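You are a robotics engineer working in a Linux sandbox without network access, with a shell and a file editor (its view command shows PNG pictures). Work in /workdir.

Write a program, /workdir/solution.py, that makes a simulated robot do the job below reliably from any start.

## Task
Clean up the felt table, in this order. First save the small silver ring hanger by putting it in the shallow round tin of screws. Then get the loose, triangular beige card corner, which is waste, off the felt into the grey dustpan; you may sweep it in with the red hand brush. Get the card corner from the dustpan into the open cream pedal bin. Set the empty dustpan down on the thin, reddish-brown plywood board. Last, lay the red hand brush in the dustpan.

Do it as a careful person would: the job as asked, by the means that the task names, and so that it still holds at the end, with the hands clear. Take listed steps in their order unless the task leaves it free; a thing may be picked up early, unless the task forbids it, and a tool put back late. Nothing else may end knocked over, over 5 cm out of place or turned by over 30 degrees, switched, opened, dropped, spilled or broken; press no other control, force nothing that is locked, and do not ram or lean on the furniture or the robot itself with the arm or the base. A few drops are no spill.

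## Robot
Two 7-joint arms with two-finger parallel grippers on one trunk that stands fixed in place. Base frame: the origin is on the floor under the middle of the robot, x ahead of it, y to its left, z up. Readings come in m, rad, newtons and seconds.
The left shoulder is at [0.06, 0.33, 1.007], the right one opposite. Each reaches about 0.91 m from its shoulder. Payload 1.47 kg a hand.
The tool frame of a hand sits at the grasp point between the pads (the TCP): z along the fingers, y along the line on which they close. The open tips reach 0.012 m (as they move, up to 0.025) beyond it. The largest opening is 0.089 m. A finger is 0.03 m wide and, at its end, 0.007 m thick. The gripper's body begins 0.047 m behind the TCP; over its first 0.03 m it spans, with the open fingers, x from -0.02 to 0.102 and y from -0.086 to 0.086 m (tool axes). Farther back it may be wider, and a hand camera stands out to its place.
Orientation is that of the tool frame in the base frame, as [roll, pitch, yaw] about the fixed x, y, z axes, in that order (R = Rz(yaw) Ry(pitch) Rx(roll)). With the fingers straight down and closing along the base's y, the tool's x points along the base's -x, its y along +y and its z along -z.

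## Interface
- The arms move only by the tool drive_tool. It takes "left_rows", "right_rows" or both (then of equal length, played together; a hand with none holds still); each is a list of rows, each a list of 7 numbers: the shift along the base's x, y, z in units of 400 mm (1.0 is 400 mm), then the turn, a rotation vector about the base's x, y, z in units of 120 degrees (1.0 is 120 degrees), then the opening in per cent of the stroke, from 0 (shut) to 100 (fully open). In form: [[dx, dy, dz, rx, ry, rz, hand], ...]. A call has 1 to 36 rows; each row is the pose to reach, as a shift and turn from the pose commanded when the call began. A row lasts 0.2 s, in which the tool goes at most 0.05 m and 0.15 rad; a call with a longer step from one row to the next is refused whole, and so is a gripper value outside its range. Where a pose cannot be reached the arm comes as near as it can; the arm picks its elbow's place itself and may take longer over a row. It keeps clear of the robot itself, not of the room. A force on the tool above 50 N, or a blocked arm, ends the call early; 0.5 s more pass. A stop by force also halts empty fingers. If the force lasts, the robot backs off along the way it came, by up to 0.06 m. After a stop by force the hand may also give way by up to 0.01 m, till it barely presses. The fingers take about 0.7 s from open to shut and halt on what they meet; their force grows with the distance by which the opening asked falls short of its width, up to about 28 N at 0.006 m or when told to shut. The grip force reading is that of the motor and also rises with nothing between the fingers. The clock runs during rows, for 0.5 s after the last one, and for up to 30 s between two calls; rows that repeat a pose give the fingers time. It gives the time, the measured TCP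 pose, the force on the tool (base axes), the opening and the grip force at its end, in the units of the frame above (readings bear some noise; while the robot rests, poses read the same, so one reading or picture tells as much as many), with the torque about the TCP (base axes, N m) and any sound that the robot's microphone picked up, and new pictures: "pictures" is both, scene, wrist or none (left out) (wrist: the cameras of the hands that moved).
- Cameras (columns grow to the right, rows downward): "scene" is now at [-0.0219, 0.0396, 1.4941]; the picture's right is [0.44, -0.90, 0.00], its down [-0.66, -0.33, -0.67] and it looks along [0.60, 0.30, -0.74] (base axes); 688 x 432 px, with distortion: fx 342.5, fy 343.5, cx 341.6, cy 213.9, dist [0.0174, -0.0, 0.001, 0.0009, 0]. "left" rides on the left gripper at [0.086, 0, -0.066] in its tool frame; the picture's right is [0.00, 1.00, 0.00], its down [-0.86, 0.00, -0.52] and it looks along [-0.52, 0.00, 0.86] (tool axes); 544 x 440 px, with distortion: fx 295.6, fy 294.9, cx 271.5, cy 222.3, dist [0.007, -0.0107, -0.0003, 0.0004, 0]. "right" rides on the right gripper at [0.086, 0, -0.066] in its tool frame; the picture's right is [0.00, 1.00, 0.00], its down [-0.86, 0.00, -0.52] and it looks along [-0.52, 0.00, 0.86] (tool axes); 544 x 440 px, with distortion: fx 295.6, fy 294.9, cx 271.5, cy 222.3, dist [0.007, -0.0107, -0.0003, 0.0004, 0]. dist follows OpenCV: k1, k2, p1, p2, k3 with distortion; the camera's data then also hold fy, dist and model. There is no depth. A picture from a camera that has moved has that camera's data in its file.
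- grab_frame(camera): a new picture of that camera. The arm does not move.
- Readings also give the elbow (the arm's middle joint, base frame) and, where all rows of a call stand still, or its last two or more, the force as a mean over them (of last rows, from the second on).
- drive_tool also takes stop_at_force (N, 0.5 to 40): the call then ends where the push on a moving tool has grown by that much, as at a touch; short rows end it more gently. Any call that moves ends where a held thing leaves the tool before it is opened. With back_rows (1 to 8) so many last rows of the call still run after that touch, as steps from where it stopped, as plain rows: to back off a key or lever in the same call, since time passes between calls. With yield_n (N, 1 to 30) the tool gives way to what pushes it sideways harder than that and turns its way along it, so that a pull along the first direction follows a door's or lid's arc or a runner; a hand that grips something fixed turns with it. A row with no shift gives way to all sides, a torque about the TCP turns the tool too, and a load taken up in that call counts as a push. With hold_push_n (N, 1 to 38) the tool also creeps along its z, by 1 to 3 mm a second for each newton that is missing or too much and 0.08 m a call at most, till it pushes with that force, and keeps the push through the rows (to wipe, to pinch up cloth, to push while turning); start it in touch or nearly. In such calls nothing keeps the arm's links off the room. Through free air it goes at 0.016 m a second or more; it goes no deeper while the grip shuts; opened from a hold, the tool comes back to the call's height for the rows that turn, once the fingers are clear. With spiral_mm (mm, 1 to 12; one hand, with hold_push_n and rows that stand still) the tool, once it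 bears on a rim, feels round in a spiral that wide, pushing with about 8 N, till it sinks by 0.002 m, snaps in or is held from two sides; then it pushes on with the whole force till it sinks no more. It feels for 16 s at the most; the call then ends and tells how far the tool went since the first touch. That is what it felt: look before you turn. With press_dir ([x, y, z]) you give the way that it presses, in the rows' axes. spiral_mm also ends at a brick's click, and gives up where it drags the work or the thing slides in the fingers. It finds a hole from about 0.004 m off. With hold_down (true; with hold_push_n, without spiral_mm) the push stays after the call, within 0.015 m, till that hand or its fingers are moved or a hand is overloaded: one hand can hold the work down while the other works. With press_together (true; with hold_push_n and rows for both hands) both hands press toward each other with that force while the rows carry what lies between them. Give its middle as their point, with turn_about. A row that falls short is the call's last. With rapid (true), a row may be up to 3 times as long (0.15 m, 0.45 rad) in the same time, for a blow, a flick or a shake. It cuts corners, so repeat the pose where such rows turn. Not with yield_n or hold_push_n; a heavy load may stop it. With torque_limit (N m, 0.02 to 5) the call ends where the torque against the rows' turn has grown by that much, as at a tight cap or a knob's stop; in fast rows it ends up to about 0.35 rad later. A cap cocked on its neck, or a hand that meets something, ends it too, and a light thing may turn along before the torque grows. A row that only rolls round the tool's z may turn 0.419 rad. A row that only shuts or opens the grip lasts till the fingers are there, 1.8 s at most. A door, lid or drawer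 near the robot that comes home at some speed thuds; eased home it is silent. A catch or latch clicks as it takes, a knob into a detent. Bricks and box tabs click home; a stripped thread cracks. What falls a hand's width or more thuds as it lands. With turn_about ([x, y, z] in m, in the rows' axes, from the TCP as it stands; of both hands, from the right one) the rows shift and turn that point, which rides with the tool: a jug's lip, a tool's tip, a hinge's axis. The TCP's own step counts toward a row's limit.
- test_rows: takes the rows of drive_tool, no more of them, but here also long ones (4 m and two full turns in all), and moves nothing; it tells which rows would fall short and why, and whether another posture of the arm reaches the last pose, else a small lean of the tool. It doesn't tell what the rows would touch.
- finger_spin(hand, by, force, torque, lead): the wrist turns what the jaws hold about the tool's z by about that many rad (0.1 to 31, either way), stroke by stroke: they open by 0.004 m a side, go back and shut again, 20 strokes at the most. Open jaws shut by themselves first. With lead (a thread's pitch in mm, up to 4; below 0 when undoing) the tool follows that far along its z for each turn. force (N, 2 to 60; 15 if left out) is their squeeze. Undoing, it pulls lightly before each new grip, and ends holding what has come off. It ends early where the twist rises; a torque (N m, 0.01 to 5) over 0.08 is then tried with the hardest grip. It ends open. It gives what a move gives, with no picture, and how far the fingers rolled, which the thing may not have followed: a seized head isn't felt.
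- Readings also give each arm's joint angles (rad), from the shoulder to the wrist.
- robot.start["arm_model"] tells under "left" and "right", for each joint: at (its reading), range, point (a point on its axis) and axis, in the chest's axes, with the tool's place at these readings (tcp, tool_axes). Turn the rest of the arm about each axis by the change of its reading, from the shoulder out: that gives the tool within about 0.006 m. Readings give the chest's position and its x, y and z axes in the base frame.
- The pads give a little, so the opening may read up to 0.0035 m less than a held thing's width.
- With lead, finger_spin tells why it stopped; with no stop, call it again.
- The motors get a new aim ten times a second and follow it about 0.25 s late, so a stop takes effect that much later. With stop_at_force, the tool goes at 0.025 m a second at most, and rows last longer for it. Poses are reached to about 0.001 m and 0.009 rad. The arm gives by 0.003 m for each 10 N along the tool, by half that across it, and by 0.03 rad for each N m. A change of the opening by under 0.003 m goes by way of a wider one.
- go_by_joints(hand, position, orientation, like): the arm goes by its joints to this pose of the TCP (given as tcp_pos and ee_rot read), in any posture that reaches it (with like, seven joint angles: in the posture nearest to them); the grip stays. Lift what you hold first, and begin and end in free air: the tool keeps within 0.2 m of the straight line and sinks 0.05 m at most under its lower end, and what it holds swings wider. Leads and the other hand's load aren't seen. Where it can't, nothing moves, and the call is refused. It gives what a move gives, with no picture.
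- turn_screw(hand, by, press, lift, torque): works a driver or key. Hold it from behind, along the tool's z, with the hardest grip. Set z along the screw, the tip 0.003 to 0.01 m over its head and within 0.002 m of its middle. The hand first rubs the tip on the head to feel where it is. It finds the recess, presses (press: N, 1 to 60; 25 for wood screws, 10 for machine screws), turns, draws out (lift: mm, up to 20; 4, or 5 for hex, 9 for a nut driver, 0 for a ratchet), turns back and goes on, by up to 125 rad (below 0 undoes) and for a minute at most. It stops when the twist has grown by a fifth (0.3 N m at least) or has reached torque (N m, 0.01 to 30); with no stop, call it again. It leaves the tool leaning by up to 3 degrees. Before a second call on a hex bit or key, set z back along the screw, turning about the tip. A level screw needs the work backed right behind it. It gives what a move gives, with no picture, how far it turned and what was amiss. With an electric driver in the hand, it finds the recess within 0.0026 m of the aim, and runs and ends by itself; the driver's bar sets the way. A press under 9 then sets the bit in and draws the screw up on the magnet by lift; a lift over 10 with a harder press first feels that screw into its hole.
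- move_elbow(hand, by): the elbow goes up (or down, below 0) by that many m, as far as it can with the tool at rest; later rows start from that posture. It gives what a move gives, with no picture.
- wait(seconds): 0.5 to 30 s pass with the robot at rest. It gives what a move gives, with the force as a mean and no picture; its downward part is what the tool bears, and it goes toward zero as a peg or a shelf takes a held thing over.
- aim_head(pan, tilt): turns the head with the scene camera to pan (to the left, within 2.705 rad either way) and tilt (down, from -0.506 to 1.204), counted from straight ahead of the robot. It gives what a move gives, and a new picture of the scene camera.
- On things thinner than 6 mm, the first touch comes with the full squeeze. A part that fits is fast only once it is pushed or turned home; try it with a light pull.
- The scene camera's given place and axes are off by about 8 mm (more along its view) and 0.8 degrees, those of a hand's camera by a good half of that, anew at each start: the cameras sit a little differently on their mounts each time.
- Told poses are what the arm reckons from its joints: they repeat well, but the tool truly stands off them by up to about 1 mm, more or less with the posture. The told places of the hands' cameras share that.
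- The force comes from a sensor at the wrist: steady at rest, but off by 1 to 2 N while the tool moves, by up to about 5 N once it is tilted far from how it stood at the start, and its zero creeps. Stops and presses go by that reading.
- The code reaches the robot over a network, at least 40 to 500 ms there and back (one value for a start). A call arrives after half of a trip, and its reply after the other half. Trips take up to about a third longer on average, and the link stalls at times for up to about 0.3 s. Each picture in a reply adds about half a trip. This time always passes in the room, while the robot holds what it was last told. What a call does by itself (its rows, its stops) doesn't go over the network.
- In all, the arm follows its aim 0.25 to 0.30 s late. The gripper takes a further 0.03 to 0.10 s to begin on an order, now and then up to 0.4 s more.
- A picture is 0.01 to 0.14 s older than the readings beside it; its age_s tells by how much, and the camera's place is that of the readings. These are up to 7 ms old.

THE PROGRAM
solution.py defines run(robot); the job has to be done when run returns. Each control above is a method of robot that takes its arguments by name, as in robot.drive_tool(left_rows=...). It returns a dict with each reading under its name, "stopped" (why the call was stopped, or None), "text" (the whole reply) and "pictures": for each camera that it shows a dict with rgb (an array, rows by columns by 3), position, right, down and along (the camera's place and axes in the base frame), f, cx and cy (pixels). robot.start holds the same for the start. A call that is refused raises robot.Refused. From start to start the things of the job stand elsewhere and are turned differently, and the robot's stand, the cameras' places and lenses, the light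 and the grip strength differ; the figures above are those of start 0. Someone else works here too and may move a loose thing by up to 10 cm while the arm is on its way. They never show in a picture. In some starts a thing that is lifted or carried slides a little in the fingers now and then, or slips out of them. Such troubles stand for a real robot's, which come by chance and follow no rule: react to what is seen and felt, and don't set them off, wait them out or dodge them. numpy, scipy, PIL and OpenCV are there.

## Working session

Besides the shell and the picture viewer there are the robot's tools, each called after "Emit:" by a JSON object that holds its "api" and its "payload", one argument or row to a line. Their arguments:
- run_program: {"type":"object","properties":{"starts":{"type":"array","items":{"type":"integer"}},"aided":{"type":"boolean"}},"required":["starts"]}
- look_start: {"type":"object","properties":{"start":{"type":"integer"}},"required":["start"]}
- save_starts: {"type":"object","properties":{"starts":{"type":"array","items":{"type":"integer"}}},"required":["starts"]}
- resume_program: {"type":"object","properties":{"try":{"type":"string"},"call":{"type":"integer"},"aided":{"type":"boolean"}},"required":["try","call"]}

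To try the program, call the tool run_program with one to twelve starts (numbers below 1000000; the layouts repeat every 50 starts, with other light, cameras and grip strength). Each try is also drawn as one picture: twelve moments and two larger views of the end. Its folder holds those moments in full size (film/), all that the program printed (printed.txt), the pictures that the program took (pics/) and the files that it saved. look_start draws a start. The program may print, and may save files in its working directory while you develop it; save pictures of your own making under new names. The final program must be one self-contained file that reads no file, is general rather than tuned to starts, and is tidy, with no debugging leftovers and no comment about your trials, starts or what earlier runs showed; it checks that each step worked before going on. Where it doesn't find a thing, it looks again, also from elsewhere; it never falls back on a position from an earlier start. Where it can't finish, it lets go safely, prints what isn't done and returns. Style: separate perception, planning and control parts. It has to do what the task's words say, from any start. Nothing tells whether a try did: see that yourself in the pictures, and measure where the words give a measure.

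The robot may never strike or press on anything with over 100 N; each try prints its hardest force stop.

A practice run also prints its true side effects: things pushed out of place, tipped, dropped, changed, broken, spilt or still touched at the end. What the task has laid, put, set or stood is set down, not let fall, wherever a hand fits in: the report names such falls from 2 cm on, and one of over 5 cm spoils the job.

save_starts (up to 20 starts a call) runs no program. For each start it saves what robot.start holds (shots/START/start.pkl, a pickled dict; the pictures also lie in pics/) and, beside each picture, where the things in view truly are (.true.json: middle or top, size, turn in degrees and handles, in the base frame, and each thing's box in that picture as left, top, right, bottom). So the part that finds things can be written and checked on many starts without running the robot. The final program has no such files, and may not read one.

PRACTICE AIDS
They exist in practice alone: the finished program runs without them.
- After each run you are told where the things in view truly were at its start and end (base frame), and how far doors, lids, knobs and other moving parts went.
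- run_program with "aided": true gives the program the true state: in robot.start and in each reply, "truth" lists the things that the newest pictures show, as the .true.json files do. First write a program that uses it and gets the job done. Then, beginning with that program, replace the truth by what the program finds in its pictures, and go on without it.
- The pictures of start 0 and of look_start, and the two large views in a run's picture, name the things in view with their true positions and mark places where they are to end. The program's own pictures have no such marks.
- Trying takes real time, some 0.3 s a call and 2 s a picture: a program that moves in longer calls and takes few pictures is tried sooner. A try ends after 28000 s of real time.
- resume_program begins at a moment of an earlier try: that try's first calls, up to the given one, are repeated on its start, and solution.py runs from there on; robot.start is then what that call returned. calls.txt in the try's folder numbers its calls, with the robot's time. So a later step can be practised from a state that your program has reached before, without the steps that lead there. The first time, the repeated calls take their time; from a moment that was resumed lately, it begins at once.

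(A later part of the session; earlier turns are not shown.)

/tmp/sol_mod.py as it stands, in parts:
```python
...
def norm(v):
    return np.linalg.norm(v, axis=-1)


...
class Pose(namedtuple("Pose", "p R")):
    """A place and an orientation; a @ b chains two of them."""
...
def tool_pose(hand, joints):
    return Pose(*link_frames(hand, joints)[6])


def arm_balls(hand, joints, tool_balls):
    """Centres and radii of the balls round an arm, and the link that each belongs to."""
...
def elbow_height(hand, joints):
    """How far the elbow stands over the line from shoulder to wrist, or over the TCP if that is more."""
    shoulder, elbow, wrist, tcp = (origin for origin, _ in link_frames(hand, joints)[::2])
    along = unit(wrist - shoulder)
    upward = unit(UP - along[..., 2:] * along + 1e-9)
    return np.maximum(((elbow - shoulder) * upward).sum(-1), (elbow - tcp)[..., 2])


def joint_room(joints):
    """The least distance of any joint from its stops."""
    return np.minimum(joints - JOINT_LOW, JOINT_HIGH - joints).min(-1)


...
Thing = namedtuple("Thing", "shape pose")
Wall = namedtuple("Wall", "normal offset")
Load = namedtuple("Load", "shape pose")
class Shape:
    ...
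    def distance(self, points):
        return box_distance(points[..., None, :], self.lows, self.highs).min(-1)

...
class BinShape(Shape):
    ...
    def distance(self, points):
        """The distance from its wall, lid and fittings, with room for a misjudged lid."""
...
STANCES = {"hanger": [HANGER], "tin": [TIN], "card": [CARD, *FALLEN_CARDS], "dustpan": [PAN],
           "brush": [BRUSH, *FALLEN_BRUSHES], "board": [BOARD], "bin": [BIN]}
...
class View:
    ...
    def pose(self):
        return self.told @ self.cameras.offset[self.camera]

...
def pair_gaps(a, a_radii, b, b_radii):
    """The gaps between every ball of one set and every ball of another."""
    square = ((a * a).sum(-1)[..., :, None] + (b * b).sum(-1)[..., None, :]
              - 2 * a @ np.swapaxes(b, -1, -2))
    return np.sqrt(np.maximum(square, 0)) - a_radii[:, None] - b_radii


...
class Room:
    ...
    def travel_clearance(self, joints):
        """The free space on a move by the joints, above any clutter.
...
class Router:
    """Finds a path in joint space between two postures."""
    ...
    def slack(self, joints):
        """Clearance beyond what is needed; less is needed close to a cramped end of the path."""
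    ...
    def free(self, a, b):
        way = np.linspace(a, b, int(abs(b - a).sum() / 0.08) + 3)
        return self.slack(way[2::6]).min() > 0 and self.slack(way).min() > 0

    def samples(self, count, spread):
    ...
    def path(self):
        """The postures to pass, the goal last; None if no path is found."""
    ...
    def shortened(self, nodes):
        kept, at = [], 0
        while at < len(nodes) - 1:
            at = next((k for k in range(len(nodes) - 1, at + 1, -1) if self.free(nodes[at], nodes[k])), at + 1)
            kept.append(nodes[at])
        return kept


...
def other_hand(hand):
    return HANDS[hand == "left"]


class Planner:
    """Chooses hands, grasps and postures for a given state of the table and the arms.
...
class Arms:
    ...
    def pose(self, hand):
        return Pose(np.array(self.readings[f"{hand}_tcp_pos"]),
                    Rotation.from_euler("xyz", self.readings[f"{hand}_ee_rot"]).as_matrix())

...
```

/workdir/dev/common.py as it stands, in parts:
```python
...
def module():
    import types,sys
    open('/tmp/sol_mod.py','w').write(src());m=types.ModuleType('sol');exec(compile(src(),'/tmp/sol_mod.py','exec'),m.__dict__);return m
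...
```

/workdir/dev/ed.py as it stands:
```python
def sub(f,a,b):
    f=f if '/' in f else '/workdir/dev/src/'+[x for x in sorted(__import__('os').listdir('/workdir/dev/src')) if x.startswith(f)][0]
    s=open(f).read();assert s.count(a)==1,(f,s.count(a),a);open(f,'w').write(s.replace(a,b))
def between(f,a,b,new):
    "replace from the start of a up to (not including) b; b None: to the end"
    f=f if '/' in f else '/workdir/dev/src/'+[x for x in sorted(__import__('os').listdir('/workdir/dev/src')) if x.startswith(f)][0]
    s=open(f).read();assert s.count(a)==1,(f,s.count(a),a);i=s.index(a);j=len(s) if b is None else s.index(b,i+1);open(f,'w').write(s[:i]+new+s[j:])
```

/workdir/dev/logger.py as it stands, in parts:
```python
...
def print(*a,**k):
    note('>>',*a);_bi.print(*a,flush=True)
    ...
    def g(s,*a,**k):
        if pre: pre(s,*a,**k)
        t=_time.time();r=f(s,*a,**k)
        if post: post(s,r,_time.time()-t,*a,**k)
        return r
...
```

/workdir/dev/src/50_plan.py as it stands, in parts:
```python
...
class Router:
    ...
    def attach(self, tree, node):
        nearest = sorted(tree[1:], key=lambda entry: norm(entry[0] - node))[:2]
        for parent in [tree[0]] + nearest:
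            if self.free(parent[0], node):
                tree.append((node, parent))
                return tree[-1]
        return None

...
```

```bash
cd /workdir/dev; cat src/60_control.py
```

```text
# ======================================================================================
# Control
# ======================================================================================

LIGHT_SQUEEZE = 0.0025


class Mishap(Trouble):
    """Something went otherwise than planned; the step can be tried again."""


class NoWay(Mishap):
    """An arm cannot be brought into a posture."""


class OutOfReach(Mishap):
    """The load has to be set down and taken anew."""


class Arms:
    """Gives the robot its orders, and keeps its readings, the working hand and what that holds."""

    def __init__(self, robot):
        self.robot, self.readings = robot, dict(robot.start)
        self.opening = {hand: self.width(hand) for hand in HANDS}
        self.hand, self.load = None, None

    def call(self, control, **arguments):
        reply = getattr(self.robot, control)(**arguments)
        self.readings.update(reply)
        return reply

    def joints(self, hand):
        return np.array(self.readings[f"{hand}_joint angles"])

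    def pose(self, hand):
        return Pose(np.array(self.readings[f"{hand}_tcp_pos"]),
                    Rotation.from_euler("xyz", self.readings[f"{hand}_ee_rot"]).as_matrix())

    def width(self, hand):
        return self.readings[f"{hand}_gripper_width"]

    def balls(self):
        """Centres and radii of balls round both arms as they stand."""
        arms = [arm_balls(hand, self.joints(hand), hand_balls(self.width(hand))) for hand in HANDS]
        return np.vstack([arm[0] for arm in arms]), np.concatenate([arm[1] for arm in arms])

    def carried(self):
        return [Thing(self.load.shape, self.pose(self.hand) @ self.load.pose)] if self.load else []

    def play(self, hand, rows, **options):
        """Play rows of (shift, turn, opening); True if nothing stopped them."""
        scaled = [[*(shift / 0.4), *(spin / np.radians(120)), min(100.0, 100 * opening / FULL_OPENING)]
                  for shift, spin, opening in rows]
        return not self.call("drive_tool", **{f"{hand}_rows": scaled}, pictures="none", **options)["stopped"]

    def drive(self, hand, corners, step=0.022, **options):
        """Take the tool along straight lines through some poses; True if nothing stopped it."""
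        poses = polyline([self.pose(hand), *corners], step, 0.09)[1:]
        for first in range(0, len(poses), 36):
            start = self.pose(hand)
            rows = [(pose.p - start.p, start.turn_to(pose), self.opening[hand]) for pose in poses[first:first + 36]]
            if not self.play(hand, rows, **options):
                return False
        return True

    def set_opening(self, hand, opening, steps=1):
        openings = np.linspace(self.width(hand), opening, steps + 1)[1:]
        self.opening[hand] = opening
        self.play(hand, [(np.zeros(3), np.zeros(3), max(value, 0.0)) for value in openings])

    def grips(self):
        """Whether the working hand holds anything; a slack grip is tightened to make sure."""
        if self.opening[self.hand] > 0 and self.readings[f"{self.hand}_gripper_force"] < 4:
            self.set_opening(self.hand, 0.0, steps=2)
        return self.width(self.hand) > 0.0012

    def go(self, hand, joints):
        """Move by the joints; False if the robot finds no way there."""
        pose = tool_pose(hand, joints)
        try:
            reply = self.call("go_by_joints", hand=hand, position=pose.p.tolist(), like=joints.tolist(),
                              orientation=Rotation.from_matrix(pose.R).as_euler("xyz").tolist())
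        except self.robot.Refused:
            return False
        if reply["stopped"] and "left the tool" not in reply["stopped"]:
            raise Mishap("a move was stopped on its way")
        return True

    def match_elbow(self, hand, joints):
        """Bring the elbow to the height that it has in a posture."""
        rise = link_frames(hand, joints)[2][0][2] - link_frames(hand, self.joints(hand))[2][0][2]
        if abs(rise) > 0.005:
            self.call("move_elbow", hand=hand, by=float(rise))


class Mover:
    """Takes the arms from one posture to another, round everything that is in the way."""

    JOINT_STEP = 0.5

    def __init__(self, arms, eyes):
        self.arms, self.eyes = arms, eyes
        self.shunned, self.barred, self.rng = [], [], np.random.default_rng(0)

    def planner(self):
        joints = {hand: self.arms.joints(hand) for hand in HANDS}
        return Planner(self.eyes.things, self.eyes.walls, self.eyes.front, joints, self.shunned, self.barred)

    def room(self, hand):
        load = self.arms.load if hand == self.arms.hand else None
        return self.planner().room(hand, self.arms.width(hand) + (0.02 if load else 0), load)

    def travel(self, hand, goal):
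        margin = TRAVEL_MARGIN
        for _ in range(8):
            path = Router(self.room(hand), self.arms.joints(hand), goal, margin, self.barred, self.rng).path()
            if path is None:
                margin /= 2
                if margin < 0.005:
                    break
                continue
            stray = self.pass_through(hand, path)
            if stray is None:
                return
            self.barred.append((hand, stray))
            if np.allclose(stray, goal):
                raise NoWay("the arm does not take a posture")
        self.barred.append((hand, goal))
        raise NoWay("no free way for the arm")

    def pass_through(self, hand, path):
        """Follow a path in short steps; gives the first posture that the arm did not take, if any."""
        for a, b in zip([self.arms.joints(hand), *path], path):
            for step in np.linspace(a, b, int(abs(b - a).max() / self.JOINT_STEP) + 2)[1:]:
                if not self.arms.go(hand, step):
                    return step
                self.check_load()
                meant, taken = arm_balls(hand, np.array([step, self.arms.joints(hand)]), PALM_BALLS)[0]
                if norm(meant - taken).max() > 0.025 and not np.allclose(step, path[-1]):
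                    return step
        return None

    def use(self, hand):
        """Make a hand the working one, with the other arm out of its way."""
        if hand != self.arms.hand:
            self.rest(other_hand(hand))
            self.arms.hand = hand

    def rest(self, hand):
        self.travel(hand, self.planner().rest(hand))

    def check_load(self):
        if self.arms.load and not self.arms.grips():
            (shape, pose), self.arms.load = self.arms.carried()[0], None
            self.eyes.expect(shape, pose)
            raise Mishap(f"the {shape.name} slipped out of the fingers")

    def view_from_above(self, point, distance):
        """A hand camera's picture of a point; None if no hand gets there."""
        first = self.arms.hand or "left"
        hands = [first] if self.arms.load else [first, other_hand(first)]
        found = self.planner().vantage(point, distance, hands, self.arms.load)
        if not found:
            return None
        hand, joints = found
        with suppress(NoWay):
            self.use(hand)
            if not self.arms.load:
                self.arms.set_opening(hand, FULL_OPENING)
            self.travel(hand, joints)
            return self.eyes.from_hand(hand)
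        return None


class Handler(Mover):
    """Takes things and sets them down, looking again at every stage."""

    def line_is_free(self, room, line, taking):
        """Whether the arm, as it stands, can take the tool along a line."""
        corners = [self.arms.pose(room.hand), *line]
        clearance = room.along(self.arms.joints(room.hand)[None], polyline(corners, 0.03))[0][0]
        return clearance > -2 * GRAZE and room.tool_fits(polyline(corners, 0.015)[::-1], taking, 2 * GRAZE)

    def approach(self, visit, load, opening, aim, taking):
        """Go to just short of the inner end of a line, and shift the line twice to where the aim tells."""
        hand, line = self.arms.hand, visit.line
        self.travel(hand, visit.entry)
        if not self.line_is_free(self.planner().room(hand, opening, load), line, taking):
            self.arms.match_elbow(hand, visit.entry)
        try:
            for hovering in (False, True):
                line = moved_line(line, aim())
                room = self.planner().room(hand, opening, load)
                if not self.line_is_free(room, line[-1:] if hovering else line[1:], taking):
                    raise Mishap("the way down is not free")
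                if not hovering and not self.arms.drive(hand, hover_line(line, not taking)[1:]):
                    self.check_load()
                    raise Mishap("the hand met something")
        except Mishap:
            self.leave(line)
            raise
        return line

    def leave(self, line):
        """Back out along a line from wherever the tool stands on it."""
        here = self.arms.pose(self.arms.hand)
        way = hover_line(line, bool(self.arms.load))[::-1]
        self.arms.drive(self.arms.hand, [pose for pose in way[:-1] if pose.p[2] > here.p[2] + 0.002] + way[-1:])
        self.check_load()

    def close_in(self, end, force):
        """Go the last short way, and stop at a touch."""
        hand = self.arms.hand
        self.arms.drive(hand, [self.arms.pose(hand).toward(end, 0.2), end], stop_at_force=force)

    def sighted(self, name):
        """A thing as the working hand's camera sees it now."""
        if not self.eyes.check(self.arms.hand, name):
            raise Mishap(f"the {name} is not where it was")
        return self.eyes.things[name]

    def take(self, plan):
        """Pick up a thing as planned."""
        hand, shape, grasp, load = plan.hand, plan.shape, plan.grasp, plan.grasp.load

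        def aim():
            thing = self.sighted(shape.name)
            if thing.shape is not shape:
                raise Mishap(f"the {shape.name} lies on another side")
            return thing.pose @ grasp.pose

        self.shunned.append((hand, plan.pick.line[-1]))
        self.use(hand)
        self.arms.set_opening(hand, grasp.opening)
        line = self.approach(plan.pick, load, grasp.opening, aim, True)
        self.close_in(line[-1], 4)
        if norm(self.arms.pose(hand).p - line[-1].p) < 0.004:
            shut = grasp.width - LIGHT_SQUEEZE if shape is HANGER else 0.0
            self.arms.set_opening(hand, shut, steps=2 + int(60 * grasp.opening))
            if self.arms.grips() and 0.3 * grasp.width < self.arms.width(hand) < grasp.width + 0.012:
                self.arms.load = load
                self.leave(line)
                self.shunned.pop()
                return
            self.arms.set_opening(hand, grasp.opening)
        self.leave(line)
        raise Mishap(f"the fingers did not get hold of the {shape.name}")

    def put(self, goals, touch, target=None):
        """Take the load to the best of some goals and let go of it; they go along with a named target."""
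        hand, load = self.arms.hand, self.arms.load
        found = self.planner().best_goal(self.room(hand), goals, self.arms.joints(hand)[None], np.zeros(1))
        if not found:
            raise OutOfReach(f"the {load.shape.name} cannot be brought to its place like this")
        visit = found[3]
        end = visit.line[-1]
        on_target = target and self.eyes.things[target].pose.inverse() @ end
        self.shunned.append((hand, end))
        line = self.approach(visit, load, self.arms.width(hand) + 0.02,
                             lambda: self.sighted(target).pose @ on_target if target else end, False)
        self.shunned.pop()
        self.close_in(line[-1].raised(-0.006 if touch else 0), touch or 3)
        if self.arms.grips():
            self.let_go()
        self.leave(line)

    def put_straight_down(self):
        """Lower the load till it touches whatever is beneath, and let go of it."""
        start = self.arms.pose(self.arms.hand)
        self.close_in(start.raised(TABLE - start.p[2]), 4)
        self.let_go()
        self.arms.drive(self.arms.hand, [start])

    def let_go(self):
        (shape, pose), width = self.arms.carried()[0], self.arms.width(self.arms.hand)
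        self.arms.load = None
        self.arms.set_opening(self.arms.hand, width + np.clip(width, 0.015, 0.02), steps=3)
        self.eyes.expect(shape, pose)


def moved_line(line, end):
    """A line shifted and turned to a new end; a large change is a mishap."""
    if norm(end.p - line[-1].p) > 0.035 or norm(line[-1].turn_to(end)) > 0.6:
        raise Mishap("something has moved")
    return [Pose(pose.p + end.p - line[-1].p, end.R) for pose in line]
```

```bash
cd /workdir/dev; cat src/70_job.py
```

```text
# ======================================================================================
# The job
# ======================================================================================

# touch: the force at which the thing counts as set down; 0 where it is let go in a vessel.
Step = namedtuple("Step", "name target goals touch words")
STEPS = [
    Step("hanger", "tin", goals_in_tin, 0, "put the hanger in the screw tin"),
    Step("card", "dustpan", card_goals_in_pan, 3, "get the card corner into the dustpan"),
    Step("card", "bin", goals_in_bin, 0, "get the card corner from the dustpan into the bin"),
    Step("dustpan", "board", goals_on_board, 6, "set the dustpan down on the board"),
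    Step("brush", "dustpan", brush_goals_in_pan, 6, "lay the brush in the dustpan"),
]
VESSEL = {step.name: step.target for step in STEPS if not step.touch}


def lies_on(thing, base):
    """Whether the card or the brush lies in the dustpan, or the dustpan's body on the board."""
    if thing.shape is PAN:
        foot = thing.pose.place(box(*PAN_BODY.T.ravel(), 0, 0))
        return all(covers(base, -BOARD_HALF - 0.015, BOARD_HALF + 0.015, point) for point in foot)
    if thing.shape.name == "card":
        return covers(base, PAN_BODY[0] + 0.015, PAN_BODY[1] - 0.015, middle_of(thing))
    head = thing.pose.place(thing.shape.parts[-1].points)
    return (covers(base, (-0.03, -0.09), (0.125, 0.09), middle_of(thing))
            and all(covers(base, PAN_BODY[0] - 0.015, PAN_BODY[1] + 0.015, point) for point in head))


class Job:
    """Always works on the first step whose result does not stand."""

    MISHAPS = 16
    LOOKS = 14
    RELAY_ABOVE = 4.0

    def __init__(self, robot):
        self.arms = Arms(robot)
        self.eyes = Eyes(self.arms)
        self.handler = Handler(self.arms, self.eyes)
        self.taken_from = {}
        self.stowed, self.set_down = set(), set()

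    def survey(self):
        """Find the things with the head alone, before an arm moves."""
        eyes = self.eyes
        views = eyes.start_views()
        for angle in (0.85, 0.2, -0.45):
            views.append(eyes.from_head(0.6 * heading(angle) + TABLE * UP))
        if not eyes.find("bin", views):
            raise Trouble("the bin is not in sight")
        views.append(eyes.from_head(middle_of(eyes.things["bin"])))
        eyes.doubted["bin"] = eyes.ANYWHERE
        for name in LEAST:
            eyes.find(name, views)
        eyes.map_room(views)

    def may_be_stowed(self, name):
        if name not in VESSEL or name not in self.taken_from:
            return False
        middle, reach = self.eyes.whereabouts(name)
        return norm(self.eyes.things[VESSEL[name]].pose.p - middle) < reach

    def views_of(self, name):
        """Ever new pictures of where a thing may be, the likeliest places first."""
        eyes, cells = self.eyes, self.eyes.CELLS.points(TABLE)
        middle, reach = eyes.whereabouts(name)
        radius = STANCES[name][0].radius
        if self.arms.hand:
            yield eyes.from_hand(self.arms.hand)
        yield eyes.from_head(middle)
        if self.arms.load and self.arms.load.shape.radius > 0.1:
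            self.park()
        if self.may_be_stowed(name):
            vessel = eyes.things[VESSEL[name]]
            yield self.handler.view_from_above(vessel.pose.p + 0.02 * UP, 0.2 + vessel.shape.highs[0, 2])
        unseen = eyes.table_cells() & (norm(cells - middle) < reach - radius)
        for _ in range(2 if name in self.set_down and self.may_be_stowed(name) else self.LOOKS):
            if not unseen.any():
                return
            nearest = cells[unseen][norm(cells[unseen] - middle).argmin()]
            spot = cells[unseen & (norm(cells - nearest) < 0.14)].mean(0)
            unseen &= norm(cells - nearest) > 0.06
            view = self.handler.view_from_above(spot, np.clip(12 * radius, 0.26, 0.48))
            if view:
                yield view
                unseen &= ~eyes.shows(view, 25 * radius, eyes.others(name))

    def search(self, name):
        """Look for a thing about its last place; True if it is seen there or in its vessel."""
        views = []
        for view in filter(None, self.views_of(name)):
            views = views[-1:] + [view]
            self.eyes.review([view], but=name)
            if self.eyes.find(name, views):
                return True
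            if self.may_be_stowed(name) and self.eyes.sees_inside(VESSEL[name], view):
                self.stow(name)
                return True
        return False

    def stow(self, name):
        self.stowed.add(name)
        del self.eyes.things[name]

    def locate(self, name):
        """Make sure where a thing is. One let go in its vessel and not seen outside counts as inside."""
        if name in self.stowed or self.eyes.knows(name) or name in self.eyes.things and self.search(name):
            return
        if name in self.set_down and self.may_be_stowed(name):
            self.stow(name)
            return
        self.eyes.doubted[name] = self.eyes.ANYWHERE
        if not self.search(name):
            raise Trouble(f"the {name} is not to be found")

    def stands(self, step):
        """Whether the result of a step stands, as far as is known."""
        things, name = self.eyes.things, step.name
        if name in self.stowed or not step.touch or not {name, step.target} <= things.keys():
            return name in self.stowed
        if self.arms.load and self.arms.load.shape.name == name:
            return name == "card" and lies_on(self.taken_from[name], things[step.target])
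        return name in self.set_down | {"card"} and lies_on(things[name], things[step.target])

    def next_step(self):
        for step in STEPS:
            if not self.arms.load:
                self.locate(step.name)
            if not self.arms.load and step.name not in self.stowed:
                self.locate(step.target)
            if not self.stands(step):
                return step
        return None

    def spots_for(self, near, shape):
        return goals_on_felt(shape, self.eyes.CELLS, self.eyes.bare & self.eyes.table_cells(), near)

    def take(self, plan):
        name = plan.shape.name
        self.set_down.discard(name)
        self.handler.take(plan)
        self.taken_from[name] = self.eyes.things[name]

    def park(self):
        """Set the load down where it was taken, or else on bare felt."""
        held = self.arms.carried()[0]
        before = self.taken_from[held.shape.name]
        goals = [Goal(before.pose, -1)] * (before.shape is held.shape) + self.spots_for(middle_of(held), held.shape)
        self.handler.put(goals, 3)

    def fetch(self, step):
        """Pick up the thing of a step; where no one grasp will do, first move it to a better place."""
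        thing, planner = self.eyes.things[step.name], self.handler.planner()
        goals = partial(step.goals, self.eyes.things[step.target])
        spots = partial(self.spots_for, middle_of(thing))
        plan = planner.transfer(thing, goals)
        cost = plan.cost if plan else 3 * self.RELAY_ABOVE
        relay = cost > self.RELAY_ABOVE and step.target != "bin" and planner.relay(thing, goals, spots, cost)
        if not (relay or plan):
            view = self.handler.view_from_above(middle_of(thing), 0.4)
            if view:
                self.eyes.review([view])
            raise Mishap(f"no hand can take the {step.name} to the {step.target}")
        self.take(relay or plan)
        if relay:
            self.handler.put([relay.goal], 3)

    def work_on(self, step):
        """Bring a step one move nearer to its end."""
        load = self.arms.load
        if not load:
            self.fetch(step)
        elif load.shape.name != step.name:
            self.park()
        elif not self.eyes.knows(step.target):
            self.locate(step.target)
        else:
            try:
                self.handler.put(step.goals(self.eyes.things[step.target], load.shape), step.touch, step.target)
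                self.set_down.add(step.name)
            except OutOfReach:
                self.park()
                raise

    def stand_back(self):
        """Draw the working arm in, and take a last look."""
        with suppress(Mishap):
            self.handler.rest(self.arms.hand)
        self.eyes.review([self.eyes.from_head(self.eyes.things["board"].pose.p)])

    def do(self):
        self.survey()
        mishaps, checked = 0, False
        for _ in range(4 * self.MISHAPS):
            try:
                step = self.next_step()
                if step:
                    checked = False
                    self.work_on(step)
                elif checked:
                    return
                else:
                    self.stand_back()
                    checked = True
            except Mishap as mishap:
                print(f"Trying again: {mishap}.")
                mishaps += 1
                if mishaps > self.MISHAPS:
                    break
        raise Trouble("too much has gone wrong")

    def give_up(self):
        """Set down whatever is held, and tell what is left to do."""
        for _ in range(3):
            with suppress(Mishap):
                if self.arms.load:
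                    self.park()
        with suppress(Mishap):
            if self.arms.load:
                self.handler.put_straight_down()
        for step in STEPS:
            if not self.stands(step):
                print(f"Not done: {step.words}.")


def run(robot):
    job = Job(robot)
    try:
        job.do()
        print("The table is cleaned up.")
    except (Trouble, robot.Refused) as trouble:
        print(f"Stopping: {trouble}.")
        job.give_up()
```

```bash
cd /workdir/dev; cat grab_routes.py; cat logger.py; cat common.py; cat mk.sh; ls routes
```

```text
"replays runs and stores every routing problem in /workdir/dev/routes/"
import sys;sys.path.insert(0,'/workdir/dev')
from replay import *
import types
os.makedirs('/workdir/dev/routes',exist_ok=True)
for run in sys.argv[1:]:
    S=types.ModuleType('sol');exec(compile(src(),'/tmp/sol_mod.py','exec'),S.__dict__);job=S.Job(Robot(run));out=[];tr=S.Mover.travel
    def travel(s,hand,goal):
        l=s.arms.load if hand==s.arms.hand else None
        out.append(dict(hand=hand,goal=goal,joints={h:s.arms.joints(h) for h in S.HANDS},things={n:(S.STANCES[n].index(t.shape),*t.pose) for n,t in s.eyes.things.items()},walls=[tuple(w) for w in s.eyes.walls],front=s.eyes.front,width=s.arms.width(hand),load=l and (l.shape.name,S.STANCES[l.shape.name].index(l.shape),*l.pose)))
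        return tr(s,hand,goal)
    S.Mover.travel=travel
    try: job.do()
    except (Diverged,S.Trouble) as e: print(run,'stopped',e.args)
    pickle.dump(out,open('/workdir/dev/routes/%s.pkl'%run,'wb'));print(run,len(out))

import pickle as _pk, builtins as _bi, time as _time
NAMES={'picture hanger':'hanger','screw tin':'tin','card corner':'card','dustpan':'dustpan','pedal bin':'bin','plywood backing board':'board','hand brush':'brush'}
np.set_printoptions(precision=3,suppress=True,linewidth=220)
_call=Arms.call;LAST={};PICS=[];CTX={};_LOG=[]
def note(*a):
    if not _LOG: _LOG.append(open('log.txt','w'))
    _bi.print(*a,file=_LOG[0],flush=True)
def print(*a,**k):
    note('>>',*a);_bi.print(*a,flush=True)
def dump(control,a,r):
    r=r and {k:({c:{x:y for x,y in p.items() if x!='rgb'} for c,p in (v or {}).items()} if k=='pictures' else v) for k,v in r.items()}
    with open('replies.pkl','ab') as f: _pk.dump((control,a,r),f)
def keep(arms,r):
    for c,p in (r.get('pictures') or {}).items():
        H=arms;load=H.load
        PICS.append(dict(camera=c,position=np.array(p['position']),along=np.array(p['along']),n=CTX.get('n',0),stage=CTX.get('stage'),truth=r.get('truth'),
            readings={k:v for k,v in arms.readings.items() if k.startswith(('left_','right_'))},
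            load=(H.hand,load.shape.name,load.pose.p,load.pose.R) if load else None))
        _pk.dump(PICS,open('pics.pkl','wb'))
def call(self,control,**a):
    if not PICS: keep(self,self.robot.start);dump('start',{},self.robot.start)
    CTX['n']=CTX.get('n',0)+1
    try: r=_call(self,control,**a)
    except self.robot.Refused as e: note('REFUSED',control,e,a.get('like'));dump(control,a,None);raise
    keep(self,r);dump(control,a,r)
    h=a.get('hand') or ('left' if 'left_rows' in a else 'right' if 'right_rows' in a else None);o='%3d %6.1f %s '%(CTX['n'],r.get('time',0),control[:5])
    if h: o+='%s p%s w%.4f g%.0f F%s '%(h[0],self.pose(h).p,self.width(h),r[h+'_gripper_force'],np.array(r[h+'_wrist_force']))
    if 'camera' in a: o+=a['camera']
    if 'like' in a and abs(self.joints(h)-a['like']).max()>.15: o+='dq%s '%(self.joints(h)-a['like']).round(2)
    if r.get('stopped'): o+='STOP '+r['stopped'][:110]
    snd=[l for l in r.get('text','').split('\n') if 'heard' in l.lower() or 'thud' in l.lower()]
    if snd: o+=' SOUND %s'%snd
    for t in r.get('truth') or []:
        n=NAMES.get(t['name'])
        if n:
            v=(*t['centre'],t['yaw'],t['tilt'])
            if n in LAST and (norm(np.array(v[:3])-LAST[n][:3])>0.002 or abs(v[3]-LAST[n][3])>1.5 or abs(v[4]-LAST[n][4])>1.5):
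                o+=' [%s %s'%(n,v)
                if h: o+=' rel%s'%self.pose(h).local(v[:3])
                o+=']';LAST[n]=v
            LAST.setdefault(n,v)
    note(o);return r
Arms.call=call

def _wrap(cls,fn,pre=None,post=None):
    f=getattr(cls,fn)
    def g(s,*a,**k):
        if pre: pre(s,*a,**k)
        t=_time.time();r=f(s,*a,**k)
        if post: post(s,r,_time.time()-t,*a,**k)
        return r
    setattr(cls,fn,g)
def _stage(*a): CTX['stage']=a if len(a)>1 else a[0];note('=====',*a)
def _err(th):
    n=th.shape.name
    if n not in LAST: return '%s(%.3f %.3f %.0f)'%(n,*th.pose.p[:2],np.degrees(th.pose.yaw))
    v=LAST[n];sym={'board':180,'tin':1e-6}.get(n,360);k=STANCES[n].index(th.shape)
    return '%s%s %.0f/%.0f'%(n,'*'*k,1000*norm(th.pose.p[:2]-v[:2]),(np.degrees(th.pose.yaw)-v[3]-(135 if n=='card' else 0)+sym/2)%sym-sym/2)
def _plan(p): return p and '%s c%.1f g%.1f x%.2f lean %.0f roll %.0f'%(p.hand,p.cost,p.goal.cost,p.grasp.pose.p[0],np.degrees(np.arccos(-p.grasp.pose.R[2,2])),np.degrees(np.arcsin(p.grasp.pose.R[2,1])))
CTX['stage']='survey'
_wrap(Job,'survey',None,lambda s,r,t:note('survey',[_err(x) for x in s.eyes.things.values()],s.eyes.walls,s.eyes.front))
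_wrap(Job,'search',lambda s,n:_stage('look',n,None))
_wrap(Job,'stand_back',lambda s:_stage('end',None,None))
_wrap(Job,'stow',lambda s,n:note('stowed',n))
_wrap(Handler,'take',lambda s,p:_stage('take',p.shape.name,None))
_wrap(Handler,'put',lambda s,g,t,target=None:_stage('put',s.arms.load.shape.name,target))
_wrap(Planner,'transfer',None,lambda s,r,t,*a:note('  transfer',_plan(r),'%.1fs'%t))
_wrap(Planner,'relay',None,lambda s,r,t,*a:print('relay',a[0].shape.name,'direct %.1f'%a[3],_plan(r),'%.0fs'%t))
_wrap(Planner,'vantage',None,lambda s,r,t,*a:note('  vantage',a[0],a[1],r and r[0],'%.1fs'%t))
_wrap(Router,'path',None,lambda s,r,t:(r is None or len(r)>1) and note('  route',r and len(r),s.margin,s.end_clearance,'%.1fs'%t))
_wrap(Eyes,'find',None,lambda s,r,t,n,v:note('  find',_err(s.things[n]) if r else n+' NO'))
_wrap(Eyes,'review',lambda s,*a,**k:CTX.update(d=set(s.doubted)),lambda s,r,t,*a,**k:set(s.doubted)-CTX['d'] and note('  DOUBT',set(s.doubted)-CTX['d']))
_hit=hanger_in_tin;_cib=card_in_bin
def hanger_in_tin(v,t): r=_hit(v,t);note('  in tin %.2f'%r);return r
def card_in_bin(v,t): r=_cib(v,t);note('  in bin %.0f'%(r*1e6));return r
import pickle,json,glob,os
import numpy as np
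def load(s):
    d=pickle.load(open(f'/workdir/shots/{s}/start.pkl','rb'))
    T={}
    for c in ('scene','left','right'):
        for t in json.load(open(f'/workdir/shots/{s}/pics/000_{c}.true.json'))['things']: T[t['name']]=t
    return d,T
def starts(): return sorted(int(os.path.basename(p)) for p in glob.glob('/workdir/shots/*'))
import cv2
def proj(p,X):
    X=np.asarray(X,float);d=X-p['position'];z=d@p['along'];x=d@p['right']/z;y=d@p['down']/z;k=p['dist'];r2=x*x+y*y;f=1+k[0]*r2+k[1]*r2*r2
    u=p['f']*(x*f+2*k[2]*x*y+k[3]*(r2+2*x*x))+p['cx'];v=p['fy']*(y*f+k[2]*(r2+2*y*y)+2*k[3]*x*y)+p['cy']
    bad=(z<0.02)|(r2>2.5)
    return np.stack([np.where(bad,-99,u),np.where(bad,-99,v)],-1)
def ray(p,uv):
    K=np.array([[p['f'],0,p['cx']],[0,p['fy'],p['cy']],[0,0,1]]);n=cv2.undistortPoints(np.array(uv,float).reshape(-1,1,2),K,np.array(p['dist'],float)).reshape(-1,2)
    return n[:,:1]*p['right']+n[:,1:]*p['down']+p['along']
def onz(p,uv,z):
    r=ray(p,uv);return p['position']+r*((z-p['position'][2])/r[:,2])[:,None]
def tri(obs):
    A=np.zeros((3,3));b=np.zeros(3)
    for p,uv in obs:
        r=ray(p,[uv])[0];r/=np.linalg.norm(r);M=np.eye(3)-np.outer(r,r);A+=M;b+=M@p['position']
    X=np.linalg.solve(A,b);return X,[float(np.linalg.norm(proj(p,X)-uv).round(1)) for p,uv in obs]
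def ortho(p,x0,x1,y0,y1,res,z=0.8,grid=0.1):
    xs=np.arange(x1,x0,-res);ys=np.arange(y1,y0,-res);X=np.stack(np.broadcast_arrays(xs[:,None],ys[None],z),-1);uv=proj(p,X).astype(np.float32)
    im=cv2.remap(p['rgb'],uv[...,0],uv[...,1],cv2.INTER_LINEAR)
    if grid:
        for x in np.arange(np.ceil(x0/grid)*grid,x1,grid):
            r=int(round((x1-x)/res));im[max(r,0):r+1,::3]=(0,255,255);cv2.putText(im,'%.2f'%x,(0,r),0,0.35,(255,255,0))
        for y in np.arange(np.ceil(y0/grid)*grid,y1,grid):
            c=int(round((y1-y)/res));im[::3,max(c,0):c+1]=(0,255,255);cv2.putText(im,'%.2f'%y,(c,10),0,0.35,(255,255,0))
    return im
def loadpic(f):
    p=json.load(open(f[:-4]+'.json'));p={k:(np.array(v) if isinstance(v,list) else v) for k,v in p.items()};p['rgb']=cv2.imread(f)[...,::-1].copy();return p
def src():
    return ''.join(open(f).read() for f in sorted(glob.glob('/workdir/dev/src/*.py')))
def module():
    import types,sys
    open('/tmp/sol_mod.py','w').write(src());m=types.ModuleType('sol');exec(compile(src(),'/tmp/sol_mod.py','exec'),m.__dict__);return m
def balls_of(S,r):
    C=[];R=[]
    if 'left_joint angles' not in r:
        c,p=list(r['pictures'].items())[0]
        if c=='scene': return np.zeros((0,3)),np.zeros(0)
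        tool=S.Pose(p['position'],np.stack([p['right'],p['down'],p['along']],1))@S.HAND_CAMERA.inverse();b=S.hand_balls(0.089)
        return tool.place(b[:,:3]),b[:,3]*1.1+0.003
    for h in S.HANDS:
        c,rr,_=S.arm_balls(h,np.array(r[h+'_joint angles']),S.hand_balls(r[h+'_gripper_width']));C.append(c);R.append(rr)
    return np.vstack(C),np.concatenate(R)*1.1
NAMES={'picture hanger':'hanger','screw tin':'tin','card corner':'card','dustpan':'dustpan','pedal bin':'bin','plywood backing board':'board','hand brush':'brush'}
def truth_things(S,T):
    out={}
    for k,n in NAMES.items():
        if k in T:
            t=T[k];yaw=np.radians(t['yaw']+(135 if n=='card' else 0))
            out[n]=S.Thing(S.STANCES[n][0],S.Pose.flat(*t['centre'][:2],yaw))
    return out
def truth_wall(S,things):
    pan=things['dustpan'].pose;n=-pan.R[:,0];n=n*np.cos(0.13)-S.UP*np.sin(0.13)
    foot=pan.place((-(0.85-0.288),0,0));return [S.Wall(n,foot@n)]
#!/bin/bash
# usage: mk.sh seconds file...
s=$1; shift
( cat "$@"; echo; echo "WATCHDOG_S = $s"; cat /workdir/dev/watchdog.py ) > /workdir/solution.py
python3 -m py_compile /workdir/solution.py
021_start10.pkl
022_start14.pkl
022_start15.pkl
022_start20.pkl
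023_start23.pkl
023_start25.pkl
023_start27.pkl
023_start31.pkl
```

```bash
cd /workdir/dev; cat > troute.py <<'E'
"router benchmark: troute.py [seeds]"
import sys,time;sys.path.insert(0,'/workdir/dev')
from common import *
S=module();seeds=int(sys.argv[1]) if len(sys.argv)>1 else 3
tot=0;fails=0;n=0;cost=0;tt=0
for f in sorted(glob.glob('/workdir/dev/routes/*.pkl')):
    for k,d in enumerate(pickle.load(open(f,'rb'))):
        things={n_:S.Thing(S.STANCES[n_][i],S.Pose(p,R)) for n_,(i,p,R) in d['things'].items()}
        load=d['load'] and S.Load(S.STANCES[d['load'][0]][d['load'][1]],S.Pose(*d['load'][2:]))
        pl=S.Planner(things,[S.Wall(*w) for w in d['walls']],d['front'],d['joints'])
        room=pl.room(d['hand'],d['width']+(0.02 if load else 0),load);start=d['joints'][d['hand']]
        r=S.Router(room,start,d['goal'],S.TRAVEL_MARGIN,[],np.random.default_rng(0))
        if r.free(start,d['goal']): continue
        out=[]
        for seed in range(seeds):
            t=time.process_time();p=S.Router(room,start,d['goal'],S.TRAVEL_MARGIN,[],np.random.default_rng(seed)).path();t=time.process_time()-t;tt+=t;n+=1
            if p is None: fails+=1;out.append('None %.1fs'%t)
            else:
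                L=sum(abs(b-a).max() for a,b in zip([start]+p,p));cost+=L;out.append('%d:%.1f %.1fs'%(len(p),L,t))
        if any('None' in o for o in out) or len(sys.argv)>2: print(os.path.basename(f)[:-4],k,d['hand'][0],d['load'] and d['load'][0],r.end_clearance.round(3),'direct %.1f'%abs(start-d['goal']).max(),out,flush=True)
print('problems',n,'fails',fails,'mean length %.2f'%(cost/(n-fails)),'mean time %.2f'%(tt/n))
E
OMP_NUM_THREADS=1 timeout 550 python3 troute.py 3
```

```text
021_start10 7 l None [0.062 0.073] direct 1.3 ['None 1.4s', 'None 1.4s', 'None 1.4s']
022_start15 3 l None [0.08  0.065] direct 1.9 ['2:2.0 0.3s', 'None 1.4s', '3:2.3 1.1s']
022_start15 7 l None [0.059 0.078] direct 1.9 ['5:3.7 0.7s', 'None 1.1s', 'None 1.2s']
022_start15 8 l card [0.068 0.057] direct 0.9 ['3:1.8 0.3s', 'None 1.1s', '4:2.2 0.5s']
022_start15 9 l None [0.08  0.078] direct 0.8 ['3:1.8 0.6s', '4:3.1 0.8s', 'None 1.2s']
022_start15 14 l None [0.068 0.065] direct 1.4 ['None 0.5s', 'None 0.4s', 'None 0.6s']
022_start20 1 l None [0.013 0.071] direct 1.9 ['None 2.3s', 'None 2.0s', 'None 2.3s']
023_start25 1 l None [0.005 0.071] direct 2.0 ['None 1.3s', 'None 1.3s', 'None 1.5s']
023_start25 2 l None [0.005 0.071] direct 4.9 ['None 1.9s', 'None 1.7s', 'None 1.9s']
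023_start25 3 l None [0.005 0.071] direct 1.8 ['None 1.8s', 'None 1.6s', 'None 1.9s']
023_start25 4 l None [0.005 0.071] direct 5.1 ['None 1.5s', 'None 1.6s', 'None 1.7s']
problems 126 fails 26 mean length 2.13 mean time 0.56
```

```bash
cd /workdir/dev; cp -r src /tmp/src_before6; python3 - <<'E'
from ed import *
between('50','''    def free(self, a, b):''','''    def samples(self''','''    def farthest(self, a, b):
        """How far the straight way from one posture toward another is free, as a share of it."""
        shares = np.linspace(0, 1, int(abs(b - a).sum() / 0.08) + 3)
        for part in np.split(shares, range(24, len(shares), 24)):
            blocked = part[self.slack(a + part[:, None] * (b - a)) <= 0]
            if len(blocked):
                return 0.7 * max(0, blocked[0] - shares[1])
        return 1.0

    def free(self, a, b):
        return self.farthest(a, b) == 1

''')
between('50','''        trees = [[(start, None)], [(goal, None)]]''','''    @staticmethod
    def branch''','''        trees = [[(start, None)], [(goal, None)]]
        for spread in (0.7, 1.2, 1.2, 1.8, 1.8, 1.8):
            nodes = self.samples(250, spread)
            tcp, end_tcps = (tool_pose(self.room.hand, joints).p for joints in (nodes, self.ends))
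            detour = (norm(nodes[:, None] - self.ends) + 4 * norm(tcp[:, None] - end_tcps)).sum(1)
            for node, way in product(nodes[np.argsort(detour)][:60], (1, -1)):
                first = self.grow(trees[::way][0], node)
                second = first and self.grow(trees[::way][1], first[0])
                if second and np.allclose(first[0], second[0]):
                    nodes = self.branch(first)[::-1] + self.branch(second)[1:]
                    return self.shortened(nodes[::way])
        return None

    def grow(self, tree, target):
        """Grow a tree toward a posture as far as the way is free; gives the new entry, if any."""
        nearest = min(tree, key=lambda entry: norm(entry[0] - target))
        share = self.farthest(nearest[0], target)
        if share < 1 and share * norm(target - nearest[0]) < 0.15:
            return None
        tree.append((nearest[0] + share * (target - nearest[0]), nearest))
        return tree[-1]

''')
E
OMP_NUM_THREADS=1 timeout 550 python3 troute.py 3
```

```text
021_start10 7 l None [0.062 0.073] direct 1.3 ['None 1.5s', 'None 1.7s', 'None 1.6s']
021_start10 12 l None [0.042 0.037] direct 1.8 ['3:3.2 0.4s', 'None 0.6s', '3:3.0 0.4s']
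022_start14 7 l card [0.037 0.055] direct 1.4 ['3:2.9 0.9s', 'None 2.5s', '4:4.0 1.5s']
022_start15 3 l None [0.08  0.065] direct 1.9 ['3:2.4 0.7s', '4:2.7 1.7s', 'None 1.6s']
022_start15 7 l None [0.059 0.078] direct 1.9 ['4:3.6 0.8s', 'None 1.3s', 'None 1.3s']
022_start15 8 l card [0.068 0.057] direct 0.9 ['3:1.8 0.4s', 'None 1.3s', '4:2.6 1.1s']
022_start15 9 l None [0.08  0.078] direct 0.8 ['3:1.7 0.7s', '4:2.2 1.1s', 'None 1.6s']
022_start15 14 l None [0.068 0.065] direct 1.4 ['None 0.6s', 'None 0.4s', 'None 0.6s']
022_start20 1 l None [0.013 0.071] direct 1.9 ['None 2.0s', 'None 1.8s', 'None 1.9s']
023_start23 6 l card [0.053 0.042] direct 1.4 ['None 1.4s', '3:2.6 0.7s', 'None 1.4s']
023_start23 7 l None [0.045 0.074] direct 1.2 ['None 2.4s', '4:3.1 1.9s', '4:3.4 2.3s']
023_start25 1 l None [0.005 0.071] direct 2.0 ['None 1.1s', 'None 1.3s', 'None 1.2s']
023_start25 2 l None [0.005 0.071] direct 4.9 ['None 1.4s', 'None 1.3s', 'None 1.5s']
023_start25 3 l None [0.005 0.071] direct 1.8 ['None 1.5s', 'None 1.5s', 'None 1.6s']
023_start25 4 l None [0.005 0.071] direct 5.1 ['None 1.3s', 'None 1.3s', 'None 1.2s']
problems 126 fails 31 mean length 2.13 mean time 0.62
```

```bash
cd /workdir/dev; cat > troute2.py <<'E'
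import sys,time;sys.path.insert(0,'/workdir/dev')
from common import *
np.set_printoptions(precision=2,suppress=True,linewidth=200)
S=module()
for a in sys.argv[1:]:
    f,k=a.split(':');d=pickle.load(open('/workdir/dev/routes/%s.pkl'%f,'rb'))[int(k)]
    things={n_:S.Thing(S.STANCES[n_][i],S.Pose(p,R)) for n_,(i,p,R) in d['things'].items()}
    load=d['load'] and S.Load(S.STANCES[d['load'][0]][d['load'][1]],S.Pose(*d['load'][2:]))
    pl=S.Planner(things,[S.Wall(*w) for w in d['walls']],d['front'],d['joints']);h=d['hand']
    room=pl.room(h,d['width']+(0.02 if load else 0),load);start=d['joints'][h]
    r=S.Router(room,start,d['goal'],S.TRAVEL_MARGIN,[],np.random.default_rng(0))
    print(a,'start',start,S.tool_pose(h,start).p,'goal',d['goal'],S.tool_pose(h,d['goal']).p,'bin',things['bin'].pose.p,'other',S.tool_pose(S.other_hand(h),d['joints'][S.other_hand(h)]).p)
    print('  samples',[len(r.samples(250,s)) for s in (.7,1.2,1.8)])
    way=np.linspace(start,d['goal'],12)
    print('  clear',room.travel_clearance(way)*100);print('  elbow',S.elbow_height(h,way)*100)
    c,rad,link=S.arm_balls(h,way,room.tool_balls);g=room.distance(c,S.TABLE+.045)-rad
    for l in range(1,7): print('  link',l,g[:,link==l].min(1)*100)
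    print('  other',S.pair_gaps(c,rad,*room.other_arm)[:,link>0].min((1,2))*100-5)
E
OMP_NUM_THREADS=1 timeout 100 python3 troute2.py 021_start10:7 022_start15:14 022_start15:7 022_start20:1 023_start25:1
```

```text
021_start10:7 start [ 0.45 -0.4  -1.08  1.41  0.08  1.85 -1.62] [0.34 0.6  1.25] goal [ 1.79  0.78 -1.71  2.04  0.8   1.34 -1.79] [0.49 0.16 0.95] bin [0.34 0.57 0.8 ] other [ 0.21 -0.57  1.25]
  samples [50, 33, 20]
  clear [ 6.15  0.91 -3.82 -6.94 -5.99 -5.17 -5.34 -2.63  1.85  5.61  8.    7.29]
  elbow [12.64 14.88 16.58 17.81 19.21 22.35 24.97 26.98 28.29 28.83 28.54 27.38]
  link 1 [10.4 10.4 10.4 10.4 10.4 10.4 10.4 10.4 10.4 10.4 10.4 10.4]
  link 2 [27.41  7.81  6.04  4.83  5.29  7.27 10.13 20.57 17.77 14.7  11.43  8.09]
  link 3 [ 7.39  2.09 -2.84 -5.16 -4.3  -1.88  0.97  5.06  9.57 21.75 18.05 14.2 ]
  link 4 [ 6.95  1.71 -3.02 -6.14 -5.19 -4.37 -4.54 -1.83  2.65  6.41  9.86 28.36]
  link 5 [11.46  9.23  6.77  4.03  1.27 -0.08  0.4   3.36  7.01 10.68 22.69 22.09]
  link 6 [ 8.47  4.68  0.04  1.78  3.8   5.39  8.27 11.57 11.24  9.35  8.03  7.4 ]
  other [34.9  35.09 35.15 35.11 34.98 33.89 30.79 27.57 24.28 21.06 18.35 16.31]
022_start15:14 start [ 0.64  1.27 -1.17  0.56  0.63  1.04 -0.15] [0.85 0.13 0.98] goal [ 0.8   0.72 -2.55  1.59  0.45  2.13  0.95] [0.21 0.57 1.25] bin [0.52 0.47 0.8 ] other [ 0.21 -0.57  1.25]
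  samples [12, 13, 8]
  clear [ 6.83  5.7   3.03 -1.11 -4.4  -7.21 -7.06 -4.27 -1.85  0.93  2.99  6.47]
  elbow [9.12 7.2  4.61 1.74 1.33 1.11 0.96 1.   1.4  2.43 4.49 7.97]
  link 1 [10.4 10.4 10.4 10.4 10.4 10.4 10.4 10.4 10.4 10.4 10.4 10.4]
  link 2 [11.11 10.7  10.49 10.48 10.63 10.7  10.43 10.32 10.38 24.92 24.66 24.43]
  link 3 [7.63 7.91 8.45 9.21 9.   7.33 5.68 4.13 2.9  3.61 6.17 9.71]
  link 4 [11.41  7.83  3.83 -0.31 -3.6  -6.41 -5.3  -2.95 -1.05  2.17  6.01 10.48]
  link 5 [21.66 25.25  7.79  3.24 -0.93 -4.31 -6.26 -3.47  0.94  6.85 12.69 11.45]
  link 6 [ 7.61 11.66 13.81  6.6   1.92  1.49  4.74  7.6   7.39  5.82  5.71  6.94]
  other [26.8  26.94 26.68 26.24 25.9  25.66 25.53 25.51 25.61 25.83 26.16 26.6 ]
022_start15:7 start [ 0.76  0.73 -2.54  1.58  0.47  2.15  0.93] [0.21 0.57 1.25] goal [ 1.34  0.73 -1.14  1.51  0.68  1.34 -0.92] [0.57 0.03 0.94] bin [0.51 0.47 0.8 ] other [ 0.21 -0.57  1.25]
  samples [38, 37, 14]
  clear [ 5.88  4.47  3.13  0.6  -2.64 -4.79 -7.29 -7.46 -2.96  2.68  8.    7.81]
  elbow [ 7.38  7.41  7.65  8.03  8.51 10.39 13.06 15.83 18.65 21.44 24.14 26.67]
  link 1 [10.4 10.4 10.4 10.4 10.4 10.4 10.4 10.4 10.4 10.4 10.4 10.4]
  link 2 [24.89 24.18 23.47 22.76 21.98 21.14 20.29 19.44 18.58 17.72 16.86 15.51]
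  link 3 [ 9.1   6.84  4.85  3.53  3.32  4.43  6.61  9.41 24.33 24.14 23.76 23.18]
  link 4 [ 9.96  6.92  3.93  1.4  -1.84 -3.99 -4.83 -6.66 -2.16  3.48  9.61 29.81]
  link 5 [11.73 11.35  9.62  5.08  0.84 -2.68 -6.49 -5.64 -1.88  5.56 24.64 21.71]
  link 6 [ 7.23  4.47  3.61  0.81 -0.95  3.21 -2.38 -5.07 -1.57  6.57  9.43  7.81]
  other [26.96 26.18 25.35 24.49 23.61 22.72 21.84 20.99 20.19 19.28 16.98 14.01]
022_start20:1 start [ 0.82 -0.55 -0.1   1.32 -0.07  2.36 -2.46] [0.2  0.25 1.34] goal [ 1.56  0.97 -1.82  2.12  0.94  1.45 -0.6 ] [0.5  0.28 0.94] bin [0.28 0.57 0.8 ] other [ 0.21 -0.57  1.25]
  samples [59, 51, 23]
  clear [ 1.29 -2.53 -3.58 -3.24 -0.83  2.27  5.61  8.    4.8   2.89  4.13  7.1 ]
  elbow [13.3  14.6  15.97 17.25 18.33 23.27 27.66 30.83 32.38 31.97 29.3  24.23]
  link 1 [ 9.39  8.34  7.84  7.99  8.79 10.15 10.4  10.4  10.4  10.4  10.4  10.4 ]
  link 2 [ 5.95  3.11  1.77  2.45  4.67  7.64 21.18 19.15 17.06 14.89 12.66 10.37]
  link 3 [ 2.09 -1.73 -2.78 -2.44 -0.03  3.07  6.41 26.44 24.37 21.16 17.5  13.61]
  link 4 [11.04 10.62 12.77 27.41 30.27 33.04 34.07 30.34 28.18 27.52 28.11 29.57]
  link 5 [18.   22.45 28.06 34.03 36.72 30.14 24.49 20.26 17.77 17.19 18.5  21.47]
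  link 6 [13.81 21.18 25.98 30.51 24.19 18.08 12.6   8.09  4.8   2.89  4.13  7.1 ]
  other [31.72 29.88 26.28 24.47 25.45 29.23 27.86 24.73 21.78 19.11 16.86 15.13]
023_start25:1 start [ 0.79 -0.49 -0.1   1.29 -0.07  2.33 -2.48] [0.22 0.24 1.34] goal [ 1.63  0.78 -1.79  2.15  0.79  1.31 -0.5 ] [0.49 0.28 0.94] bin [0.28 0.53 0.8 ] other [ 0.21 -0.57  1.25]
  samples [39, 27, 17]
  clear [ 0.51 -2.86 -6.08 -5.38 -5.84 -3.69 -0.96  1.97  5.03  4.1   4.8   7.1 ]
  elbow [13.48 14.52 15.8  17.07 18.23 22.76 27.29 30.76 32.85 33.26 31.74 28.17]
  link 1 [ 7.79  6.55  5.68  5.31  5.49  6.21  7.39  8.92 10.4  10.4  10.4  10.4 ]
  link 2 [ 5.73  2.7   0.2  -0.95 -0.21  1.85  4.46  7.29 17.86 15.59 13.2  10.7 ]
  link 3 [ 1.31 -2.06 -5.28 -4.58 -5.04 -2.89 -0.16  2.77  5.83 22.81 19.49 15.77]
  link 4 [ 8.97  7.8   9.12 11.72 20.37 32.16 34.26 32.16 29.71 13.54 11.53  9.69]
  link 5 [17.85 22.58 27.96 33.45 38.13 31.97 26.59 22.4  19.7  18.66 19.3  15.23]
  link 6 [11.5  15.57 26.75 30.96 24.89 19.03 13.76  9.41  6.17  4.1   4.8   7.1 ]
  other [33.3  31.74 29.18 28.46 28.93 29.31 31.32 28.62 25.94 23.35 20.93 18.8 ]
```

```bash
cd /workdir/dev; cp /tmp/src_before6/50_plan.py src/50_plan.py; python3 - <<'E'
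from ed import *
between('50','''    def samples(self''','''    def attach(self''','''    def samples(self, centres, spread):
        """Free postures scattered round some others, those that make the least detour first."""
        hand, count = self.room.hand, len(centres)
        scale = spread * self.rng.random((count, 1)) * [1.0, 0.8, 1.0, 0.8, 0.7, 0.7, 0.4]
        joints = centres + self.rng.normal(size=(count, 7)) * scale
        tcp, axes = tool_pose(hand, joints)
        joints = joints[(joint_room(joints) > 0.3) & (joints[:, 3] > 0.65) & (tcp[:, 0] > 0.05) & (axes[:, 2, 2] < 0)]
        joints = joints[self.slack(joints) > 0.005]
        tcp, end_tcps = tool_pose(hand, joints).p, tool_pose(hand, self.ends).p
        return joints[np.argsort((norm(joints[:, None] - self.ends) + 4 * norm(tcp[:, None] - end_tcps)).sum(1))]

    def path(self):
        """The postures to pass, the goal last; None if no path is found."""
        start, goal = self.ends
        if self.free(start, goal):
            return [goal]
        trees = [[(start, None)], [(goal, None)]]
        for spread in (0.7, 1.2, 0.7, 1.2, 1.8, 0.7, 1.2, 1.8):
            pairs = [self.rng.choice([node for node, _ in tree], 600) for tree in trees]
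            share = np.clip(self.rng.uniform(-0.3, 1.3, (600, 1)), 0, 1)
            nodes = self.samples(pairs[0] + share * (pairs[1] - pairs[0]), spread)
            for node in nodes[::len(nodes) // 60 + 1]:
                links = [self.attach(tree, node) for tree in trees]
                if all(links):
                    return self.shortened(self.branch(links[0])[::-1] + self.branch(links[1])[1:])
        return None

''')
E
OMP_NUM_THREADS=1 timeout 550 python3 troute.py 3
```

```text
021_start10 7 l None [0.062 0.073] direct 1.3 ['4:3.7 1.0s', '5:4.2 1.6s', 'None 4.1s']
022_start15 14 l None [0.068 0.065] direct 1.4 ['5:3.4 1.2s', '5:3.3 2.1s', 'None 3.6s']
023_start25 1 l None [0.005 0.071] direct 2.0 ['None 4.8s', 'None 4.5s', 'None 5.0s']
023_start25 2 l None [0.005 0.071] direct 4.9 ['None 5.1s', 'None 5.2s', 'None 5.1s']
023_start25 3 l None [0.005 0.071] direct 1.8 ['None 4.1s', 'None 4.6s', 'None 4.6s']
023_start25 4 l None [0.005 0.071] direct 5.1 ['None 5.8s', 'None 5.5s', 'None 5.3s']
problems 126 fails 14 mean length 2.26 mean time 0.99
```

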